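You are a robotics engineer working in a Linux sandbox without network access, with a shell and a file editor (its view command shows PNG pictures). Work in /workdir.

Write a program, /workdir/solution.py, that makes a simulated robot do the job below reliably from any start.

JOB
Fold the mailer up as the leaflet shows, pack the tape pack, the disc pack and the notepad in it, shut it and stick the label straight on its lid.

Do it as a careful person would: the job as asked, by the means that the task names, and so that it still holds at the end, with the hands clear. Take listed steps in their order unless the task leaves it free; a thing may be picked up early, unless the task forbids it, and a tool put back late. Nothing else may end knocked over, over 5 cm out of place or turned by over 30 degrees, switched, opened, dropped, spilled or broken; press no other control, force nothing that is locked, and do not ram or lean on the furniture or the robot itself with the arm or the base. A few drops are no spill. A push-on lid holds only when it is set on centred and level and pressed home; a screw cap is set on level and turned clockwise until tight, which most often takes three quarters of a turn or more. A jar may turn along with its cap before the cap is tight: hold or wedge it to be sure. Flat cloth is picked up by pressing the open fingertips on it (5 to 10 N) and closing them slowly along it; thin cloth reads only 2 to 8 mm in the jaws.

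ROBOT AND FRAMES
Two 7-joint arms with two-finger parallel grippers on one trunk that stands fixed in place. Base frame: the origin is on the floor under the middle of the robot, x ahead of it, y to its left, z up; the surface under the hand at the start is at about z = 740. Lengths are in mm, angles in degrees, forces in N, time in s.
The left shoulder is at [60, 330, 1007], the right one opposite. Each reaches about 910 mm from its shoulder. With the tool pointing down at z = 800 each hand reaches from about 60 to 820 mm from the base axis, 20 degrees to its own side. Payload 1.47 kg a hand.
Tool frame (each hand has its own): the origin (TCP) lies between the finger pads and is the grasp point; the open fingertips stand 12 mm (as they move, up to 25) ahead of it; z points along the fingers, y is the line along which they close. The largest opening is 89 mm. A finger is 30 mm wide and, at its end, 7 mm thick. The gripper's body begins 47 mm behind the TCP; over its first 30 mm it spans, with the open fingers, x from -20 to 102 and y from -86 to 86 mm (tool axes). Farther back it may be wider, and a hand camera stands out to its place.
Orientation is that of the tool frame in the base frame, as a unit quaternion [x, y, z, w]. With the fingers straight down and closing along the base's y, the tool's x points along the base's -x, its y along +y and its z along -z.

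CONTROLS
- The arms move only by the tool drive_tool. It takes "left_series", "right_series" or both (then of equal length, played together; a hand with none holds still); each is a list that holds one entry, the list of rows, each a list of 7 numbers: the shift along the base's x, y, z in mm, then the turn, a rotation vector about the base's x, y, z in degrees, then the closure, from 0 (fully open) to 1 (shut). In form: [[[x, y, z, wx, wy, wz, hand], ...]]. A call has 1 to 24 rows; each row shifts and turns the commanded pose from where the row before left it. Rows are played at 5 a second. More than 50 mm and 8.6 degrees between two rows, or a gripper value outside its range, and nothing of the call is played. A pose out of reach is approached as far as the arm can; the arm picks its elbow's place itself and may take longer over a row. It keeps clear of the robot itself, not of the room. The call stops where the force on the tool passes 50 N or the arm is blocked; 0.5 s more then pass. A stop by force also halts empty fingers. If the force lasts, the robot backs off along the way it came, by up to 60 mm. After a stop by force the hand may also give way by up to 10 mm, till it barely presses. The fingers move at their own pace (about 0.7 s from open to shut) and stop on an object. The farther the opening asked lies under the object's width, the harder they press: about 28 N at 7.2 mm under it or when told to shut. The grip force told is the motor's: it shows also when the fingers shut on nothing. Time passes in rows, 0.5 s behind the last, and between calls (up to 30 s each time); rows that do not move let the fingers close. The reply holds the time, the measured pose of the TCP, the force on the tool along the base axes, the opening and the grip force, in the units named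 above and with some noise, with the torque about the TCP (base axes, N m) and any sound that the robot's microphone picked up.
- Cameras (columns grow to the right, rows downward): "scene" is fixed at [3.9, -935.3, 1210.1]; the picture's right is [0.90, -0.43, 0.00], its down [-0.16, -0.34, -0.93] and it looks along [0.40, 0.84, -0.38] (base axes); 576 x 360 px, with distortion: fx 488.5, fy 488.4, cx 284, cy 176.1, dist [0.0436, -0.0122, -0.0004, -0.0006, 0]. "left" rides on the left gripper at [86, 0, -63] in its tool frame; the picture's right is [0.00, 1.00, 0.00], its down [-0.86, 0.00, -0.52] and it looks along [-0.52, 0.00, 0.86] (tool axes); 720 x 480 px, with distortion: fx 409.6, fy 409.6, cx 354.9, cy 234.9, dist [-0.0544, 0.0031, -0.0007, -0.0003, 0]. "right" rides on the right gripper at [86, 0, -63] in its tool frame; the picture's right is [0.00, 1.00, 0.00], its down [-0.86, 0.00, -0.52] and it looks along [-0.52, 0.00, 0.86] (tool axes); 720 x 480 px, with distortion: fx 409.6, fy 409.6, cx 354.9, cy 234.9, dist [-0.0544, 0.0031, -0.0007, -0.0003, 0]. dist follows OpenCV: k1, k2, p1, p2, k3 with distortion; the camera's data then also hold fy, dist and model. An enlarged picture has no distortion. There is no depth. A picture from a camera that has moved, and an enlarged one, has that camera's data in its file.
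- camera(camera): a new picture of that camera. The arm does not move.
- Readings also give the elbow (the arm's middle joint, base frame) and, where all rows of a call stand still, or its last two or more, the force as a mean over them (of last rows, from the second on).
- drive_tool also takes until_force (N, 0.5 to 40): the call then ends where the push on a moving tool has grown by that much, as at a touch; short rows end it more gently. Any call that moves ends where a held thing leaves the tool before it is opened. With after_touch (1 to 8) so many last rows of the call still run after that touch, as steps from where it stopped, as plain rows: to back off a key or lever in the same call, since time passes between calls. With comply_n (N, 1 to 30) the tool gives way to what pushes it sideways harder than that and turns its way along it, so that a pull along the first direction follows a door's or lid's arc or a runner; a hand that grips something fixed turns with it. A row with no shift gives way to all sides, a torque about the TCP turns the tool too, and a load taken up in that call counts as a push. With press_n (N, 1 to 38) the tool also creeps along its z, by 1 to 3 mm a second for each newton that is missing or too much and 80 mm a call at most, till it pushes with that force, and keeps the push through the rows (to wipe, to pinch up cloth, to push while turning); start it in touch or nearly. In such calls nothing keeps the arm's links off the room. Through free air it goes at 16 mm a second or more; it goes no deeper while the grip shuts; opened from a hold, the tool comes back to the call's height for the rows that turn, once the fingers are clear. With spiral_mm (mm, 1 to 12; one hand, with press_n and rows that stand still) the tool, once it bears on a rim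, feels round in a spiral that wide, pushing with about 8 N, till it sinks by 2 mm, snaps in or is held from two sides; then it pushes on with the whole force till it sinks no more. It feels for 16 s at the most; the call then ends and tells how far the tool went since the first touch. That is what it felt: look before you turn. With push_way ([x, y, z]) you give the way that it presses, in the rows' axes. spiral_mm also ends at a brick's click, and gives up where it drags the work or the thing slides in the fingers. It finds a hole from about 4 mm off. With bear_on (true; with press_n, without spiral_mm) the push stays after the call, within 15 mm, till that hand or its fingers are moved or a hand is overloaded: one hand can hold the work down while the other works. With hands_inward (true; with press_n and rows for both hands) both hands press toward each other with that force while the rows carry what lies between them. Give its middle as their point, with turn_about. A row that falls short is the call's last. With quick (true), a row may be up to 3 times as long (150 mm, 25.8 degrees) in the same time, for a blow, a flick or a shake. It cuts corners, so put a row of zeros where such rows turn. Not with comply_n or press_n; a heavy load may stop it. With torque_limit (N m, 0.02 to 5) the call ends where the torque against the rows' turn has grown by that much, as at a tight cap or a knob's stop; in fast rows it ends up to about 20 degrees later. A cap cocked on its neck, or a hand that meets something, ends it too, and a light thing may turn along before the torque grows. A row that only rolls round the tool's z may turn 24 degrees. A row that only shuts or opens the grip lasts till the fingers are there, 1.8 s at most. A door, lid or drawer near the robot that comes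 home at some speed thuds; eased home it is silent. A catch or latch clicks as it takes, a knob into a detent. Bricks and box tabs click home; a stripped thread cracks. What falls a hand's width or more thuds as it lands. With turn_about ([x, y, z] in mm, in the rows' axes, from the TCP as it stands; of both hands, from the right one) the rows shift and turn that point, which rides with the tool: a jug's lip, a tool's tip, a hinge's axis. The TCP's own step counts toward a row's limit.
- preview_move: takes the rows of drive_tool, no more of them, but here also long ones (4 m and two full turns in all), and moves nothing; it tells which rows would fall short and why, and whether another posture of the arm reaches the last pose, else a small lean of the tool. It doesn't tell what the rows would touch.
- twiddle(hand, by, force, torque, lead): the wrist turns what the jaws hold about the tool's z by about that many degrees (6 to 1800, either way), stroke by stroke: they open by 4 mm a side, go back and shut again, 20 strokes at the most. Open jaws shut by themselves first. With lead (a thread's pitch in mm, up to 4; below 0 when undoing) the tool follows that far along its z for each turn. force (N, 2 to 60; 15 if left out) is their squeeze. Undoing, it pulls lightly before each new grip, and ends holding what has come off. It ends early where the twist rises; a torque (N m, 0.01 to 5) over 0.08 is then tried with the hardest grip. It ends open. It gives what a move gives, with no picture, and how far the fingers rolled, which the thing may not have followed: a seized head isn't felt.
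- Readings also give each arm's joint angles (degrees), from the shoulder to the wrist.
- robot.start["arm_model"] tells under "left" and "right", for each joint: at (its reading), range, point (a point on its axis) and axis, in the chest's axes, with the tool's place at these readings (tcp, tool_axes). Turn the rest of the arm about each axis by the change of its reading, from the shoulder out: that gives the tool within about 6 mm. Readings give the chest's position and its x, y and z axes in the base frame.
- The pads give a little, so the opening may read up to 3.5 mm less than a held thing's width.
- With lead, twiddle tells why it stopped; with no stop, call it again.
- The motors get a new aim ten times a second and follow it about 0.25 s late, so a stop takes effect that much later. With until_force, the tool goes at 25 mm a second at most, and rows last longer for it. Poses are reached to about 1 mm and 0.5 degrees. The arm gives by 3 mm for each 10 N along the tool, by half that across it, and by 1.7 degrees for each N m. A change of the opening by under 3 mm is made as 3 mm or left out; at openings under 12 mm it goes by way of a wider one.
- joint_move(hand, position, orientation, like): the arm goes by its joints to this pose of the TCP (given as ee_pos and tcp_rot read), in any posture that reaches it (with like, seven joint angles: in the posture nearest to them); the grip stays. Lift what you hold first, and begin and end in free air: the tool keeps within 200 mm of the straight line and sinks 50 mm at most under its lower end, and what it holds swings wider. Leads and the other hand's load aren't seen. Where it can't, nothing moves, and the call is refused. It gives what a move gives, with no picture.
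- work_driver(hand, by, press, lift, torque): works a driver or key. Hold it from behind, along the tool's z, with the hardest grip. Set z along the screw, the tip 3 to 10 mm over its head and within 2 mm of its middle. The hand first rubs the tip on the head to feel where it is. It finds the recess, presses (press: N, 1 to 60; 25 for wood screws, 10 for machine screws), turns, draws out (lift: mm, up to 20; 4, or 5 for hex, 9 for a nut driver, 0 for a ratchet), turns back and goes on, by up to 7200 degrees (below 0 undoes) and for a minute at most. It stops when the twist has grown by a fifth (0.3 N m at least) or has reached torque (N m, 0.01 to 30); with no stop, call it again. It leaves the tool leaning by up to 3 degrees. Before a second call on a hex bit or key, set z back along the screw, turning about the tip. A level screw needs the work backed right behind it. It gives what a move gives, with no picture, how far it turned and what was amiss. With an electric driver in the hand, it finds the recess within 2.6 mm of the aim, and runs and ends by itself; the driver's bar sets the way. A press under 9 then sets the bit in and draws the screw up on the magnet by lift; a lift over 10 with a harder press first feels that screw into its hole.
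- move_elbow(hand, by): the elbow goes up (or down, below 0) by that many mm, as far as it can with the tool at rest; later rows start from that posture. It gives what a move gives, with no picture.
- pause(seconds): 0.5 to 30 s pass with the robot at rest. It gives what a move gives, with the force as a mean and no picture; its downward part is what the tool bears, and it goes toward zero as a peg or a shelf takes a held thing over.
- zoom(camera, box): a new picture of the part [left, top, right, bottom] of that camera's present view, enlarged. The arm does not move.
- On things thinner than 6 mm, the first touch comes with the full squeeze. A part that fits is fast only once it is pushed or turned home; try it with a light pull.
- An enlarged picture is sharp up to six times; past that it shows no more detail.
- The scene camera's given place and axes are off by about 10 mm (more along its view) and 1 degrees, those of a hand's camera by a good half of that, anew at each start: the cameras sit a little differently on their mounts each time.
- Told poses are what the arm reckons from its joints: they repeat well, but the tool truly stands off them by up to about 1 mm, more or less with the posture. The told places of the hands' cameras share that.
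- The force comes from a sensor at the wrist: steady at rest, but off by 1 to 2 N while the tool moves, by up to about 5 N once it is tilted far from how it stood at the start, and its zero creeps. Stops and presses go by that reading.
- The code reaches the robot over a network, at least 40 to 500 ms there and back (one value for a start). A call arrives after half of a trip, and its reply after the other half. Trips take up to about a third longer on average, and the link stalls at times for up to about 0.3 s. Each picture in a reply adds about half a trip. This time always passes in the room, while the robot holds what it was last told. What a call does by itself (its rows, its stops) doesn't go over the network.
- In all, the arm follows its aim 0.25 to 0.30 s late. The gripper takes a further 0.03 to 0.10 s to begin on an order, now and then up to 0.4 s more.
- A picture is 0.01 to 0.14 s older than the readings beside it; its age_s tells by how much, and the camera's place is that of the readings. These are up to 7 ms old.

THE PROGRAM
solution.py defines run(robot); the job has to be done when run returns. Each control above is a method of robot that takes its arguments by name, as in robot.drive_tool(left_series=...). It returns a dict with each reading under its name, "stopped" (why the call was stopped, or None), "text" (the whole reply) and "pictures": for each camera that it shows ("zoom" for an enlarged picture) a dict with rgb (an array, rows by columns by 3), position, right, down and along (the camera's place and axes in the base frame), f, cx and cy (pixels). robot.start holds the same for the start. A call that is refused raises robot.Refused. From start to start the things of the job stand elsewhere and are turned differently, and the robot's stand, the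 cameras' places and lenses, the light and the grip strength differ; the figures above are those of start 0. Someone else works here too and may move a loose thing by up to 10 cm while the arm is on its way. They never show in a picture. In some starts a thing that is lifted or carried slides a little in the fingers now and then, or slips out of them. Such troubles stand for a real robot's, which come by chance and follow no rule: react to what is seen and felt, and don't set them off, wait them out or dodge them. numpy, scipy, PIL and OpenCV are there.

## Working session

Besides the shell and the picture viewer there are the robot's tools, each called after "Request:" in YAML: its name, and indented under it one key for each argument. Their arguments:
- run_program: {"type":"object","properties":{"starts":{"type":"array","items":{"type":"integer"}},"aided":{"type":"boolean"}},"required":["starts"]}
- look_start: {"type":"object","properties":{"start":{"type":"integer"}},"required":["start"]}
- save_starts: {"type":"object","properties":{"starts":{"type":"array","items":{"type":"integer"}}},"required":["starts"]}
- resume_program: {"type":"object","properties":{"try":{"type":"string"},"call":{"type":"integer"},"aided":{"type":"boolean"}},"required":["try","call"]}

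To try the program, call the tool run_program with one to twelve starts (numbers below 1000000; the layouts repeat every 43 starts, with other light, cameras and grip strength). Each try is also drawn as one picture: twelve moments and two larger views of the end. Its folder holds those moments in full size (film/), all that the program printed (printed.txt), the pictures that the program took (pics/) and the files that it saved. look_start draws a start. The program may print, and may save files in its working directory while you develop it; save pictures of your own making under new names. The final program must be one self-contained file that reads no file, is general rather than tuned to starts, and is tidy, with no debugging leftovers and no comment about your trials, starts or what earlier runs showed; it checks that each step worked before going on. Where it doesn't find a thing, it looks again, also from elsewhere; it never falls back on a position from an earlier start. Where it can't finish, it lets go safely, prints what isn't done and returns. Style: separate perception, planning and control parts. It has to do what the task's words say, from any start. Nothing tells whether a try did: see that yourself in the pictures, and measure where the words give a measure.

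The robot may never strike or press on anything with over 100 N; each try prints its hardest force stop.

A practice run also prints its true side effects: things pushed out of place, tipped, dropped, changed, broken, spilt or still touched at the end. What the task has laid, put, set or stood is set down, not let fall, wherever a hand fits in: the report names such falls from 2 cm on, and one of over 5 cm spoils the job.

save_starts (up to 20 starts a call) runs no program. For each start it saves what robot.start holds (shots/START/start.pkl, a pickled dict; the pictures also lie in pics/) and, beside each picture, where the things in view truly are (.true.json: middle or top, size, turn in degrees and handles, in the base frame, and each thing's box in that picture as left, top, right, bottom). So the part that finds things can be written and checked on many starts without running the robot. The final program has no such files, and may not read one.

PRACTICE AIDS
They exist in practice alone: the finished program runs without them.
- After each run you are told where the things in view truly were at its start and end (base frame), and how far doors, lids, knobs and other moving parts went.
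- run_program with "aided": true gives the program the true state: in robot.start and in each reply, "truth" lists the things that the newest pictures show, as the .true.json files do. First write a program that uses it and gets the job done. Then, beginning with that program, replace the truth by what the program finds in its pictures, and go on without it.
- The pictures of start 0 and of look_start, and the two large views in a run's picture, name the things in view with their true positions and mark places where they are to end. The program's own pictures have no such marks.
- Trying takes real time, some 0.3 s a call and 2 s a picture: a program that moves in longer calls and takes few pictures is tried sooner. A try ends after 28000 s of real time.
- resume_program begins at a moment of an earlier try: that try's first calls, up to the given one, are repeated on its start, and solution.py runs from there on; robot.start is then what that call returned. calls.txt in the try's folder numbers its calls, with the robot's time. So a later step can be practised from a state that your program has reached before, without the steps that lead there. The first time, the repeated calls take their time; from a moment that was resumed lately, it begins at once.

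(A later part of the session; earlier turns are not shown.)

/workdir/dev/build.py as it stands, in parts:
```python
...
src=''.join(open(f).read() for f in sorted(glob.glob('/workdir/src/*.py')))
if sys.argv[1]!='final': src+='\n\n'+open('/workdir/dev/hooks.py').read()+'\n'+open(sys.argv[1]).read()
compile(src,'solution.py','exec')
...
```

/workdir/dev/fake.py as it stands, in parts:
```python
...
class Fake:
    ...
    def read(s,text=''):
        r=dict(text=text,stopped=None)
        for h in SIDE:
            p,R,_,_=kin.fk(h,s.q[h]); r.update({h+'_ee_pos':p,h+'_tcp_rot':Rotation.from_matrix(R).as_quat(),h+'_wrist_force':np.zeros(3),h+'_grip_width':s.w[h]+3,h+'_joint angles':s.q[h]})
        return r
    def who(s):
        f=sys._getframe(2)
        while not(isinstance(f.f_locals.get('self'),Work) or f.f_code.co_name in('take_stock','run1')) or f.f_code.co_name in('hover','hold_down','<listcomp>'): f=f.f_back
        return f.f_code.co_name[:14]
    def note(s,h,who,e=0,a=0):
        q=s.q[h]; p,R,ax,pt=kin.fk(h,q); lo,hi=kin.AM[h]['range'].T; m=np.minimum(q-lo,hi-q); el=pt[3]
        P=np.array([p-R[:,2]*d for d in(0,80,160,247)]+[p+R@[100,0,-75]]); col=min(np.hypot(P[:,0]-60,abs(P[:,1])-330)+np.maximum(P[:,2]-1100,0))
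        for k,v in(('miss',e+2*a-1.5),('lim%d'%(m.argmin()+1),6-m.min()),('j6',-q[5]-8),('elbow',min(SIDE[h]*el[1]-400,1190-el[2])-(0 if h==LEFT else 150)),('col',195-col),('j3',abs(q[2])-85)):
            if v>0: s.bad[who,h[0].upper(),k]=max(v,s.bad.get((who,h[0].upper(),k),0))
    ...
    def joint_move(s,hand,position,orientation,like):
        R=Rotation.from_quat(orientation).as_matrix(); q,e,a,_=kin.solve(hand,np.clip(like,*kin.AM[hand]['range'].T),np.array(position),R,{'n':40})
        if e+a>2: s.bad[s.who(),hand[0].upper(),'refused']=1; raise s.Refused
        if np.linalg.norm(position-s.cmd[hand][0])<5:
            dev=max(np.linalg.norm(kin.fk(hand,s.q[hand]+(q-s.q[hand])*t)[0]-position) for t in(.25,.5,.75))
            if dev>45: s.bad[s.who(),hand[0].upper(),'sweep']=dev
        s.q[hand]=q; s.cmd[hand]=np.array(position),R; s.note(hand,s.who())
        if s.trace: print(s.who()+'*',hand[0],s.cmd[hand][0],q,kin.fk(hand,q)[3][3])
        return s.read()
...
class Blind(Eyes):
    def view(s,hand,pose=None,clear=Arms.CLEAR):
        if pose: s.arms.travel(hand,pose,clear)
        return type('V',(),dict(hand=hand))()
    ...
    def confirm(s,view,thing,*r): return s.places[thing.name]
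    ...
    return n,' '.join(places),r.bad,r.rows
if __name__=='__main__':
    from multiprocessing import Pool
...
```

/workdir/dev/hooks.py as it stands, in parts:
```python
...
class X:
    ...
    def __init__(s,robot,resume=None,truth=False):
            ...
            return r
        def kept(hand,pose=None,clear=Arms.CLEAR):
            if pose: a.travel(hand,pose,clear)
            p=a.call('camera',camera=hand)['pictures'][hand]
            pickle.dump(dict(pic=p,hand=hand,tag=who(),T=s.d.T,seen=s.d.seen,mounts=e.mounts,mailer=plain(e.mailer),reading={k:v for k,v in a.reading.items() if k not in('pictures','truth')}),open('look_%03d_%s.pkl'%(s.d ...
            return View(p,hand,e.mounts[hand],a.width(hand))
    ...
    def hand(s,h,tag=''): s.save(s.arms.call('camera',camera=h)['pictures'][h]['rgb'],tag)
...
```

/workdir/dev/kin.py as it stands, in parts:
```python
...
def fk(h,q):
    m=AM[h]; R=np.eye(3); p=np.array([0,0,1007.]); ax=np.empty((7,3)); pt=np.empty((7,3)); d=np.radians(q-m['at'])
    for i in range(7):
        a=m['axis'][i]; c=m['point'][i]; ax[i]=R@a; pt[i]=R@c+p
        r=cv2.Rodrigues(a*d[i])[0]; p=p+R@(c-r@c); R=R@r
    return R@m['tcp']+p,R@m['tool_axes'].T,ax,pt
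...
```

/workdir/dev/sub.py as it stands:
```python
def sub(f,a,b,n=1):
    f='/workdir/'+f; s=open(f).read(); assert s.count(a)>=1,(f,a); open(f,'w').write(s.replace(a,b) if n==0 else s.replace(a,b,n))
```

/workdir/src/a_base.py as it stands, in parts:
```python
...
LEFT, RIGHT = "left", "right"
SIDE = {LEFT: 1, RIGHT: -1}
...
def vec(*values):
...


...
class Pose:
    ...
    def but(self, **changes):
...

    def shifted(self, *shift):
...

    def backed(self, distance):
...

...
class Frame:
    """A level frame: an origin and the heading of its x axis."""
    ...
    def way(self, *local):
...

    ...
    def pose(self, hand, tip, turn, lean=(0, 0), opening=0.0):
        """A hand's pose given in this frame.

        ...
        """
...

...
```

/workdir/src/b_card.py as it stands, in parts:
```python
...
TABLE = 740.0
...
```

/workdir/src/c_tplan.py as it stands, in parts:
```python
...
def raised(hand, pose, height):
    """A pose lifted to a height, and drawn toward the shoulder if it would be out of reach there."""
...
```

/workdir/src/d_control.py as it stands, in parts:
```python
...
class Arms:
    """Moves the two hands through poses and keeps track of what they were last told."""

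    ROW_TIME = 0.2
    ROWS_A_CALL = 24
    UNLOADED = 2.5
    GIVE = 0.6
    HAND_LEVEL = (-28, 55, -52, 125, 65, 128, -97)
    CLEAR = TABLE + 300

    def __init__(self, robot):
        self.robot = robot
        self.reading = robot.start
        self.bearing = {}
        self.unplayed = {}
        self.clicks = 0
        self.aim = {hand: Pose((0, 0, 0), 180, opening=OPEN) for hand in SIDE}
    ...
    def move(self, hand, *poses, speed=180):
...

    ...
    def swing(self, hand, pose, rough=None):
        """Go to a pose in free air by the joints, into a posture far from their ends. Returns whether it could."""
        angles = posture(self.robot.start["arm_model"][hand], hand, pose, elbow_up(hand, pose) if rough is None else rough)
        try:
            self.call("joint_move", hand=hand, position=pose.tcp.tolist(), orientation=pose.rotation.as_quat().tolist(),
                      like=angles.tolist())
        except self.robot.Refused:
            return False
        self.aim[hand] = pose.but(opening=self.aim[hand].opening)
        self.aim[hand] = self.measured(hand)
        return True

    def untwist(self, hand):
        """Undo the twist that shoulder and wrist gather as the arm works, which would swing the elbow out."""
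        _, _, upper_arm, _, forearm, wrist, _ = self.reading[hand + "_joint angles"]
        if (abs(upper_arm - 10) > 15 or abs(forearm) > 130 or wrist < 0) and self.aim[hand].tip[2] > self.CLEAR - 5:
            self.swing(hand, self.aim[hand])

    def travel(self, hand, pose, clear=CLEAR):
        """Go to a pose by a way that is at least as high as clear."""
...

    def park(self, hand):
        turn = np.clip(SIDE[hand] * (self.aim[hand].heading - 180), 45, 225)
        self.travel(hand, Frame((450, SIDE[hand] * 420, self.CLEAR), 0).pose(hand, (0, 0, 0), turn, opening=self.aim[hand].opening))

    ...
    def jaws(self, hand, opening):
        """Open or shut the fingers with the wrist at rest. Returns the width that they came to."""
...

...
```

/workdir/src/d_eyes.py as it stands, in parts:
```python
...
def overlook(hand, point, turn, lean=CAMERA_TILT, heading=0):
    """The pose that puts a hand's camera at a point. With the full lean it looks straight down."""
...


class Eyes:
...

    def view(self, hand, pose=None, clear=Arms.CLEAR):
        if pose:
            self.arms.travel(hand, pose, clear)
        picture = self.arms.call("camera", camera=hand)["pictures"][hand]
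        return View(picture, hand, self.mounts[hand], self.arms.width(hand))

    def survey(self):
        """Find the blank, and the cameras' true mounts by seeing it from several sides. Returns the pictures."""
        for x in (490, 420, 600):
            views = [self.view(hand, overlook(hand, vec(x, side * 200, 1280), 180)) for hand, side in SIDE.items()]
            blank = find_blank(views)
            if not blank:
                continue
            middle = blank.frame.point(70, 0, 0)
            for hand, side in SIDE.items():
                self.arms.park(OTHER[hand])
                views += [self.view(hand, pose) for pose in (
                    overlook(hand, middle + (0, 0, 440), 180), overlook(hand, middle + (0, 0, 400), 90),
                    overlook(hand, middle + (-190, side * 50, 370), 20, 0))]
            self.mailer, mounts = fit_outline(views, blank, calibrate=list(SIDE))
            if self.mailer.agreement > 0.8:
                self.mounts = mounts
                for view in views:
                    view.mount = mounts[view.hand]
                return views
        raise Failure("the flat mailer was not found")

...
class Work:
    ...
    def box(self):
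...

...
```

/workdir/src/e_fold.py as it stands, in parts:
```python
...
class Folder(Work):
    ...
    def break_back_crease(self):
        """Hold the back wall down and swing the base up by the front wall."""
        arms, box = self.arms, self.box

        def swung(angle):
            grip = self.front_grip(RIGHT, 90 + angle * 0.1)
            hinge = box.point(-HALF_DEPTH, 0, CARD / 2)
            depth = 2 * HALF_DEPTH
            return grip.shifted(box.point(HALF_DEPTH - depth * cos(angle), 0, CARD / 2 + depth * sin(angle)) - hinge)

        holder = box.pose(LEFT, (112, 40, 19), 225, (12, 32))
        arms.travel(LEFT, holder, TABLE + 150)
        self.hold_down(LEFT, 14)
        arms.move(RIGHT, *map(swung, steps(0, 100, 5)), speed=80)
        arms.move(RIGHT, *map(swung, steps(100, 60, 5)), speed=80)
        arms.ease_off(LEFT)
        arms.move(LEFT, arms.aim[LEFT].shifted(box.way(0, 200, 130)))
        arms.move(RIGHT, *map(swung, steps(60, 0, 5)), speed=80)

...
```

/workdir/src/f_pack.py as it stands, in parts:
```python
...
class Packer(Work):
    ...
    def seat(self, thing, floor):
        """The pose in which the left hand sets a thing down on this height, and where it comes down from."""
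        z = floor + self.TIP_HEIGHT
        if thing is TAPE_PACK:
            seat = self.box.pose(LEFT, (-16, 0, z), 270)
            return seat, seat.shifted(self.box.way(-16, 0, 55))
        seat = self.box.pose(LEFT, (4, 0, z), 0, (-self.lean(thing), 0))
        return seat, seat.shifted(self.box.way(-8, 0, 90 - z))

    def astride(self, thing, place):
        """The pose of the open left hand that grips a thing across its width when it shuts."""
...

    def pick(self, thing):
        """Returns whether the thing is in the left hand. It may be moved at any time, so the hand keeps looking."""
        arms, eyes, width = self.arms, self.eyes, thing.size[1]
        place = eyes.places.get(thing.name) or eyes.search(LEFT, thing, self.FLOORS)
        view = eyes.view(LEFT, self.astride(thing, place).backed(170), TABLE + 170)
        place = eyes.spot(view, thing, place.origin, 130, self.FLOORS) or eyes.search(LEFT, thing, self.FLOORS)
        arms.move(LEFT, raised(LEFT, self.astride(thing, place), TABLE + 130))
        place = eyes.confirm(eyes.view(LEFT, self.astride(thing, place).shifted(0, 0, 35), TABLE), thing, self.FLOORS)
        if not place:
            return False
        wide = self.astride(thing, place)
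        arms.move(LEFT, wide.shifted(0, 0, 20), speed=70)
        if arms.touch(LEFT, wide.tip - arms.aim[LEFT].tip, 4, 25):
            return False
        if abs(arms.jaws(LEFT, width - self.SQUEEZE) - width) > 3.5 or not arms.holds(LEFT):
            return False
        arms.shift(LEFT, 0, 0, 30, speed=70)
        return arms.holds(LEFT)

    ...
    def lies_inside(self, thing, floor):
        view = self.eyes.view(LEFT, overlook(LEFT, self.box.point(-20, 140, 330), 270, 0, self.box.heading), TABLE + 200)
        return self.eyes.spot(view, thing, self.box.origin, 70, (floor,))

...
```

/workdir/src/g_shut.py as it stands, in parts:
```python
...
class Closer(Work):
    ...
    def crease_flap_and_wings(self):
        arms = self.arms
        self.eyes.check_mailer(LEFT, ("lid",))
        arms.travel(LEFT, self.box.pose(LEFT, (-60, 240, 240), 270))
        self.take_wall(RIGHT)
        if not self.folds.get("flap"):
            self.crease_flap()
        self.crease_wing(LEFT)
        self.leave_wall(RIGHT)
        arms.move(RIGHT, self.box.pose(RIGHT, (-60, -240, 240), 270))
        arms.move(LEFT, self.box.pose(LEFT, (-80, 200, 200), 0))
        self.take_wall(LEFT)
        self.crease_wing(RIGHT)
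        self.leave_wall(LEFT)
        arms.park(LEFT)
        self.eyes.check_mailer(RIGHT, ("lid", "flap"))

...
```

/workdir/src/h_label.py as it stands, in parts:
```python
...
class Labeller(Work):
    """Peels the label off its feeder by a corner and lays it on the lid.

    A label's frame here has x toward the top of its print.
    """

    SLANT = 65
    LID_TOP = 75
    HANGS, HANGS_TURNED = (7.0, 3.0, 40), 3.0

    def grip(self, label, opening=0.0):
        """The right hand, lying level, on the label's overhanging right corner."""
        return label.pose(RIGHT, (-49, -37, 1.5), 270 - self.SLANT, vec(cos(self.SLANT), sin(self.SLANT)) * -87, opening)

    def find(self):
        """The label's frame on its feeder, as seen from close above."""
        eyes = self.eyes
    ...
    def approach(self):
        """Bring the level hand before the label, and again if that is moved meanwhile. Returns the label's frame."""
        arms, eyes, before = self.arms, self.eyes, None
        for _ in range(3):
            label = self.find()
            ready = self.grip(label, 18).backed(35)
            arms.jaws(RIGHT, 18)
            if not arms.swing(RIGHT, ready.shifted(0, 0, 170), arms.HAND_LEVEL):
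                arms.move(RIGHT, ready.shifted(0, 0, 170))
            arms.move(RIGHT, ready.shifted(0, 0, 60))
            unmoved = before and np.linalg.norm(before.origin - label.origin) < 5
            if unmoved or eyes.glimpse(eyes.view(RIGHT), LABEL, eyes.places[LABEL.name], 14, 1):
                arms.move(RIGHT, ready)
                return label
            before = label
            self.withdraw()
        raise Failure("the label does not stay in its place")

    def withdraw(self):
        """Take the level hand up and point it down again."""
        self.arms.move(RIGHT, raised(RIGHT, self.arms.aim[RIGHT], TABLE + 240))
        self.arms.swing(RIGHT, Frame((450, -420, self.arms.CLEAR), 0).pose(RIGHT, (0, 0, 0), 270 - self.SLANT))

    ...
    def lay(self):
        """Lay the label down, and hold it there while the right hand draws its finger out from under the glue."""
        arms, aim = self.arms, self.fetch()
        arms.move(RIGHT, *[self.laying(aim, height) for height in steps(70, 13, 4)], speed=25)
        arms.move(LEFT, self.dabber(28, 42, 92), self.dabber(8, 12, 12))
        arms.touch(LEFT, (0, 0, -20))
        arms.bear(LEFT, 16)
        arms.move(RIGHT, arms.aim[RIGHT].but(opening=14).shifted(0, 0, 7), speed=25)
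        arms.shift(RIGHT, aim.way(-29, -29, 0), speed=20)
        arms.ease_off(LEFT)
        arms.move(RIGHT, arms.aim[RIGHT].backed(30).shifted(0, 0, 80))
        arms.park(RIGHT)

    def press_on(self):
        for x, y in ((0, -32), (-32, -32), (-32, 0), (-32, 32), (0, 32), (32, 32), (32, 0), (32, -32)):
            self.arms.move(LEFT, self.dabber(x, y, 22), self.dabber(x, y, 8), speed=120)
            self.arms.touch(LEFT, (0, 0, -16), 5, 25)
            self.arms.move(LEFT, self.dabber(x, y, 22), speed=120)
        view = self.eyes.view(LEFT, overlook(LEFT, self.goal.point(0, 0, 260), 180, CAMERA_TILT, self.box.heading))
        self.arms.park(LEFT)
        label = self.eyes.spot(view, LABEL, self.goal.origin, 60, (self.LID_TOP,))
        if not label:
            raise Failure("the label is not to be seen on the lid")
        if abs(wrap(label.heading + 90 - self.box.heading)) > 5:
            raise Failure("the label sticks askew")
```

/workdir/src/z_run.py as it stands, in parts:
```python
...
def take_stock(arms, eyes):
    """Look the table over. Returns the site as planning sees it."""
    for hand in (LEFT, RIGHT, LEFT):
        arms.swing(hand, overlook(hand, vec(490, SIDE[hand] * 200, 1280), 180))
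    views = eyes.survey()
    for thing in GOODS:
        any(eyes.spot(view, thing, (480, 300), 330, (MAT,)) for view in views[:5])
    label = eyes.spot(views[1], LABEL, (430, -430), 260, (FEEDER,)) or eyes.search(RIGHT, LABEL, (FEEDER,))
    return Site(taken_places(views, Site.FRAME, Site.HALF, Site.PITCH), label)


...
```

```bash
cd /workdir; python3 - <<'E'
exec(open('dev/sub.py').read())
s=open('src/d_control.py').read()
a=s.index("    def untwist"); b=s.index("    def park")
s=s[:a]+'''    def travel(self, hand, pose):
        """Go to a pose high over everything. Going by the joints undoes the twist that the arm gathers as it works."""
        if self.aim[hand].tip[2] < self.CLEAR - 5:
            self.move(hand, raised(hand, self.aim[hand], self.CLEAR), speed=230)
        high = raised(hand, pose, self.CLEAR)
        if not self.swing(hand, high):
            self.move(hand, high, speed=230)
        if high is not pose or self.aim[hand].opening != pose.opening:
            self.move(hand, pose, speed=230)

'''+s[b:]
s=s.replace("CLEAR = TABLE + 300","CLEAR = TABLE + 310")
s=s.replace('''        self.aim[hand] = pose.but(opening=self.aim[hand].opening)
''','''        self.aim[hand] = pose.but(opening=self.aim[hand].opening)
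''')
open('src/d_control.py','w').write(s)
sub('src/d_eyes.py','''    def view(self, hand, pose=None, clear=Arms.CLEAR):
        if pose:
            self.arms.travel(hand, pose, clear)''','''    def view(self, hand, pose=None):
        if pose:
            self.arms.travel(hand, pose)''')
sub('src/e_fold.py',"arms.travel(LEFT, holder, TABLE + 150)","arms.travel(LEFT, holder)")
sub('src/f_pack.py',".backed(170), TABLE + 170)",".backed(170))")
sub('src/f_pack.py','''        arms.move(LEFT, raised(LEFT, self.astride(thing, place), TABLE + 130))
        place = eyes.confirm(eyes.view(LEFT, self.astride(thing, place).shifted(0, 0, 35), TABLE), thing, self.FLOORS)
''','''        arms.move(LEFT, raised(LEFT, self.astride(thing, place), TABLE + 130), self.astride(thing, place).shifted(0, 0, 35))
        place = eyes.confirm(eyes.view(LEFT), thing, self.FLOORS)
''')
sub('src/f_pack.py',"self.box.heading), TABLE + 200)","self.box.heading))")
sub('src/g_shut.py',"        arms.move(RIGHT, self.box.pose(RIGHT, (-60, -240, 240), 270))\n        arms.move(LEFT, self.box.pose(LEFT, (-80, 200, 200), 0))\n","        arms.travel(RIGHT, self.box.pose(RIGHT, (-60, -240, 240), 270))\n")
sub('src/z_run.py','''    for hand in (LEFT, RIGHT, LEFT):
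        arms.swing(hand, overlook(hand, vec(490, SIDE[hand] * 200, 1280), 180))
''','''    arms.swing(RIGHT, overlook(RIGHT, vec(490, -200, 1280), 180))
''')
sub('dev/hooks.py','''        def kept(hand,pose=None,clear=Arms.CLEAR):
            if pose: a.travel(hand,pose,clear)''','''        def kept(hand,pose=None):
            if pose: a.travel(hand,pose)''')
sub('dev/fake.py',"pose=None,clear=Arms.CLEAR","pose=None")
sub('dev/fake.py',"travel(hand,pose,clear)","travel(hand,pose)")
sub('dev/fake.py','''        if np.linalg.norm(position-s.cmd[hand][0])<5:
            dev=max(np.linalg.norm(kin.fk(hand,s.q[hand]+(q-s.q[hand])*t)[0]-position) for t in(.25,.5,.75))
            if dev>45: s.bad[s.who(),hand[0].upper(),'sweep']=dev
''','''        A,B=s.cmd[hand][0],np.array(position); q0=s.q[hand]; who=s.who()+'*'
        for t in np.linspace(0,1,9)[1:-1]:
            s.q[hand]=q0+(q-q0)*t; P=kin.fk(hand,s.q[hand])[0]; s.note(hand,who)
            dev=np.linalg.norm(P-A-(B-A)*np.clip((P-A)@(B-A)/((B-A)@(B-A)+1),0,1)); sink=min(A[2],B[2])-P[2]
            for k,v,lim in(('sweep',dev,130),('sink',sink,25)):
                if v>lim: s.bad[who,hand[0].upper(),k]=max(v,s.bad.get((who,hand[0].upper(),k),0))
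''')
sub('dev/fake.py',"s.note(hand,s.who())","s.note(hand,who)")
E
export OMP_NUM_THREADS=1 OPENBLAS_NUM_THREADS=1; time python3 dev/fake.py
```

```text
approach R col 5 16:59 35:14 36:13 11:9 31:5
approach R elbow 1 30:19
approach R j3 1 36:42
approach R lim4 1 36:4
approach* R col 8 16:59 11:19 35:15 39:15 36:13 31:5 38:2
approach* R lim4 1 36:5
approach* R sink 32 19:65 15:61 7:58 18:56 8:55 17:53 42:49
carry R lim4 1 2:2
fetch R col 7 16:45 38:19 36:10 11:8 35:8 31:6 0:5
fetch R j3 3 36:23 30:6 22:2
fetch R lim4 4 38:2 36:2 31:2 16:1
lay R j3 4 22:63 3:63 30:60 36:29
lay* R j3 3 22:44 3:43 30:40
lay* R sink 3 22:202 30:201 3:194
lay* R sweep 3 22:219 30:219 3:210
lies_inside L j3 15 2:19 37:17 23:13 14:12 16:10 28:7 6:6
lies_inside* L j3 1 2:2
lift_front_wal L lim2 1 4:6
lift_front_wal L lim4 1 4:6
lift_front_wal L lim7 2 29:6 3:6
lift_front_wal L miss 4 4:490 3:21 22:7 29:2
lift_front_wal R col 2 13:10 29:0
lift_front_wal R lim4 6 29:6 13:6 2:6 37:4 3:2 16:2
lift_front_wal R miss 2 13:53 29:20
overfold_back_ L col 20 40:48 9:28 16:26 12:23 39:19 11:17 26:15
overfold_back_ L lim4 1 40:0
overfold_back_ L lim5 1 16:4
peel R col 6 16:58 11:18 35:16 36:12 39:11 31:5
peel R elbow 1 30:13
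peel R j3 1 36:41
peel R lim4 1 36:1
pick L lim4 7 0:4 2:2 9:2 38:1 11:1 16:1 37:0
pry_front_wall R lim4 6 29:6 13:6 2:6 37:4 3:2 16:2
put L j3 22 37:44 23:43 14:43 2:42 16:39 28:37 6:36
put L lim4 1 0:0
raise_side L j3 4 10:36 15:32 13:32 8:30
raise_side L lim7 3 40:6 32:1 12:0
raise_side* L j3 4 10:22 15:19 13:19 8:17
raise_side* L sink 4 10:129 13:123 15:123 8:120
raise_side* L sweep 1 10:131
scoop_front_wa R col 1 13:1
scoop_front_wa R lim4 4 13:6 29:5 2:5 37:3
scoop_front_wa R miss 1 13:8
take_stock L j3 2 4:34 19:11
take_stock* L j3 1 4:18
take_stock* L sink 1 4:154
take_stock* L sweep 1 4:161
take_wall* L sink 1 16:26
real	0m55.005s
user	1m46.002s
sys	0m0.642s
```

```bash
cd /workdir; python3 - <<'E'
exec(open('dev/sub.py').read())
sub('src/z_run.py','''    arms.swing(RIGHT, overlook(RIGHT, vec(490, -200, 1280), 180))
''','''    for hand, side in SIDE.items():
        arms.swing(hand, overlook(hand, vec(490, side * 200, 1280), 180))
''')
sub('src/h_label.py',"            arms.jaws(RIGHT, 18)\n","            arms.move(RIGHT, raised(RIGHT, arms.aim[RIGHT].but(opening=18), self.HIGH))\n")
sub('src/h_label.py',"    LID_TOP = 75\n","    LID_TOP, HIGH = 75, TABLE + 430\n")
sub('src/h_label.py',"Frame((450, -420, self.arms.CLEAR), 0)","Frame((450, -420, self.HIGH), 0)")
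sub('src/h_label.py',"        arms.move(RIGHT, arms.aim[RIGHT].backed(30).shifted(0, 0, 80))\n        arms.park(RIGHT)\n","        arms.move(RIGHT, arms.aim[RIGHT].backed(30).shifted(0, 0, 40), arms.aim[RIGHT].shifted(aim.way(0, -150, 100)))\n        self.withdraw()\n")
sub('src/f_pack.py',"(-16, 0, z), 270)","(-16, 0, z), 90)")
sub('dev/fake.py',"('col',195-col)","('col',130-col),('j4',q[3]-(177 if R[2,2]<-.8 else 168))")
sub('dev/fake.py',"6-m.min())","6-m.min()-6*(m.argmin()==3 and q[3]>90))")
sub('dev/fake.py',"if __name__","import os; exec(os.environ.get('SET',''))\nif __name__")
E
export OMP_NUM_THREADS=1 OPENBLAS_NUM_THREADS=1; python3 dev/fake.py 4 t | grep -E "^(lift_front|take_stock).* l " | head -24; python3 dev/fake.py 15 t | grep -E "^(fold_ear|raise_side).* l " | head -24;  SET="Labeller.SLANT=80" python3 dev/fake.py | grep -E "^(appro|fetch|lay|peel|withd|put|lies)"
```

```text
take_stock* l [ 449.  200. 1182.] [ 10. -34.  10. 124.  -5.  61.  21.] [ -62.  342. 1278.]
take_stock* l [ 449.  200. 1182.] [ 10. -34.  10. 124.  -5.  61.  21.] [ -62.  342. 1278.]
take_stock* l [ 567.  -54. 1082.] [ 35.  14.  10.  91. -29.  56.  56.] [ 153.  255. 1280.]
take_stock* l [ 608.  -13. 1061.] [ 15.  23.  10.  79.  27.  67. -74.] [ 216.  278. 1255.]
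take_stock l [ 608.  -13. 1042.] [ 15.  23.  10.  82.  27.  64. -75.] [ 216.  278. 1255.]
take_stock l [ 608.  -13. 1061.] [ 15.  23.  10.  79.  27.  67. -74.] [ 215.  278. 1255.]
take_stock* l [ 499.   25. 1062.] [  26.   11.   10.   88.   -2.   81. -124.] [ 153.  274. 1284.]
take_stock l [ 499.   25. 1047.] [  26.   11.   10.   90.   -2.   79. -124.] [ 153.  275. 1284.]
take_stock l [ 499.   25. 1062.] [  26.   11.   10.   88.   -2.   81. -124.] [ 153.  274. 1284.]
take_stock* l [ 450.  420. 1062.] [ -25.  -16.   10.  117.    3.   78. -150.] [  37.  310. 1303.]
lift_front_wal* l [ 525.  -17. 1071.] [ 20.  40.  10.  47.  23. 109.  57.] [ 272.  244. 1198.]
lift_front_wal l [583. -63. 828.] [24. 65.  9. 42. 20. 90. 49.] [ 320.  208. 1083.]
lift_front_wal l [583. -63. 828.] [24. 65.  9. 42. 20. 90. 49.] [ 320.  208. 1083.]
lift_front_wal l [583. -63. 818.] [24. 66.  9. 43. 20. 88. 49.] [ 321.  207. 1081.]
lift_front_wal l [583. -63. 778.] [24. 68.  8. 44. 20. 85. 47.] [ 324.  205. 1066.]
lift_front_wal l [583. -63. 758.] [24. 70.  8. 43. 20. 83. 46.] [ 325.  204. 1056.]
lift_front_wal l [583. -63. 758.] [24. 70.  8. 43. 20. 83. 46.] [ 325.  204. 1056.]
lift_front_wal l [594. -67. 797.] [25. 78. 10. 23. 18. 95. 51.] [ 327.  198. 1015.]
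lift_front_wal l [389.  98. 696.] [ 14. 118.  15.  -3.  34. 146.  59.] [284. 259. 825.]
lift_front_wal l [505.  93. 849.] [ 12.  95.  13.  -3.  32. 141.  61.] [339. 261. 931.]
lift_front_wal* l [ 450.  420. 1075.] [-25. -16.  10. 115.   3.  80.   9.] [  38.  310. 1303.]
fold_ears* l [ 460. -101. 1077.] [ 40.  24.  10.  67.  -4.  89. 139.] [ 183.  214. 1252.]
fold_ears l [ 460. -101. 1077.] [ 40.  24.  10.  67.  -4.  89. 139.] [ 183.  214. 1252.]
fold_ears l [ 460.   -1. 1089.] [ 33.   9.   8.  87.  -1.  85. 130.] [ 136.  273. 1289.]
fold_ear l [549.  -7. 818.] [ 14.  27.  15. 118.  88.  30. -38.] [ 231.  275. 1245.]
fold_ear l [461. -83. 779.] [ 26.  30.  20. 117. 130.  11. -62.] [ 222.  231. 1236.]
fold_ear l [ 476. -144.  781.] [ 50.  39.   2.  96. 158.  -4. -42.] [ 204.  157. 1202.]
fold_ear l [460. -83. 779.] [ 25.  30.  21. 117. 130.  11. -63.] [ 224.  232. 1236.]
fold_ear l [432. -17. 849.] [ 13.   9.  30. 135. 113.  15. -42.] [ 145.  283. 1289.]
fold_ear l [342. -67. 863.] [  9.   3.  45. 143.   7.  13.  92.] [ 105.  285. 1298.]
fold_ear l [434. -86. 782.] [  5.  33.  38. 127. -17.   8.  96.] [ 249.  280. 1232.]
fold_ear l [ 426. -132.  782.] [ 14.  35.  35. 120. -17.  10. 101.] [ 252.  252. 1221.]
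fold_ear l [434. -87. 782.] [  5.  33.  38. 127. -17.   8.  96.] [ 249.  280. 1232.]
fold_ear l [426. -44. 873.] [-25.  19.  67. 133.  -4.  19.  86.] [ 184.  334. 1277.]
raise_side l [ 426.  -44. 1072.] [-70.  17. 117. 115.  -2.  51.  91.] [ 127.  375. 1294.]
raise_side* l [ 420.   81. 1067.] [  4. -20.  10. 131.  52.  67. -97.] [   6.  325. 1300.]
raise_side l [420.  81. 891.] [   7.   -4.   12.  143.   68.   47. -122.] [  87.  315. 1303.]
raise_side l [420.  41. 771.] [  11.   19.   16.  138.   87.   35. -144.] [ 196.  288. 1268.]
raise_side l [442. -80. 883.] [  20.   14.   21.  125.   71.   30. -112.] [ 164.  273. 1280.]
raise_side l [482.  67. 783.] [  21.   17.   10.  136.   -6.   12. -143.] [ 184.  273. 1272.]
raise_side l [482.  60. 783.] [  33.   19.    1.  130.  -18.   22. -130.] [ 180.  252. 1268.]
approach R elbow 3 30:40 10:17 3:15
approach R miss 1 30:4
approach* R lim6 1 30:1
lay R j3 7 22:6 4:6 32:4 3:3 9:3 18:3 1:2
peel R elbow 3 30:36 10:10 3:8
withdraw R j3 8 32:18 18:17 9:17 22:14 4:14 3:11 1:11
withdraw* R j3 5 32:4 18:3 9:3 22:0 4:0
```

```bash
cd /workdir; wc -l src/*.py dev/*.py; cat dev/exp.py
```

```text
   143 src/a_base.py
    74 src/b_card.py
   340 src/c_sight.py
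   119 src/c_tplan.py
   184 src/d_control.py
   147 src/d_eyes.py
   296 src/e_fold.py
    87 src/f_pack.py
   127 src/g_shut.py
   118 src/h_label.py
    42 src/z_run.py
     6 dev/build.py
    29 dev/drv.py
     1 dev/exp.py
    92 dev/fake.py
    16 dev/geo.py
    22 dev/grip.py
    89 dev/hooks.py
    58 dev/hooks_old.py
    62 dev/ik.py
    44 dev/kin.py
    25 dev/layouts.py
   111 dev/lib.py
     9 dev/mont.py
    15 dev/phases.py
    27 dev/rect.py
    19 dev/rep.py
    19 dev/see.py
     2 dev/sub.py
    13 dev/t1.py
     7 dev/t2.py
     9 dev/truth.py
  2352 total
def run(robot): X(robot,resume=('059_start78','6')).go(8)
```

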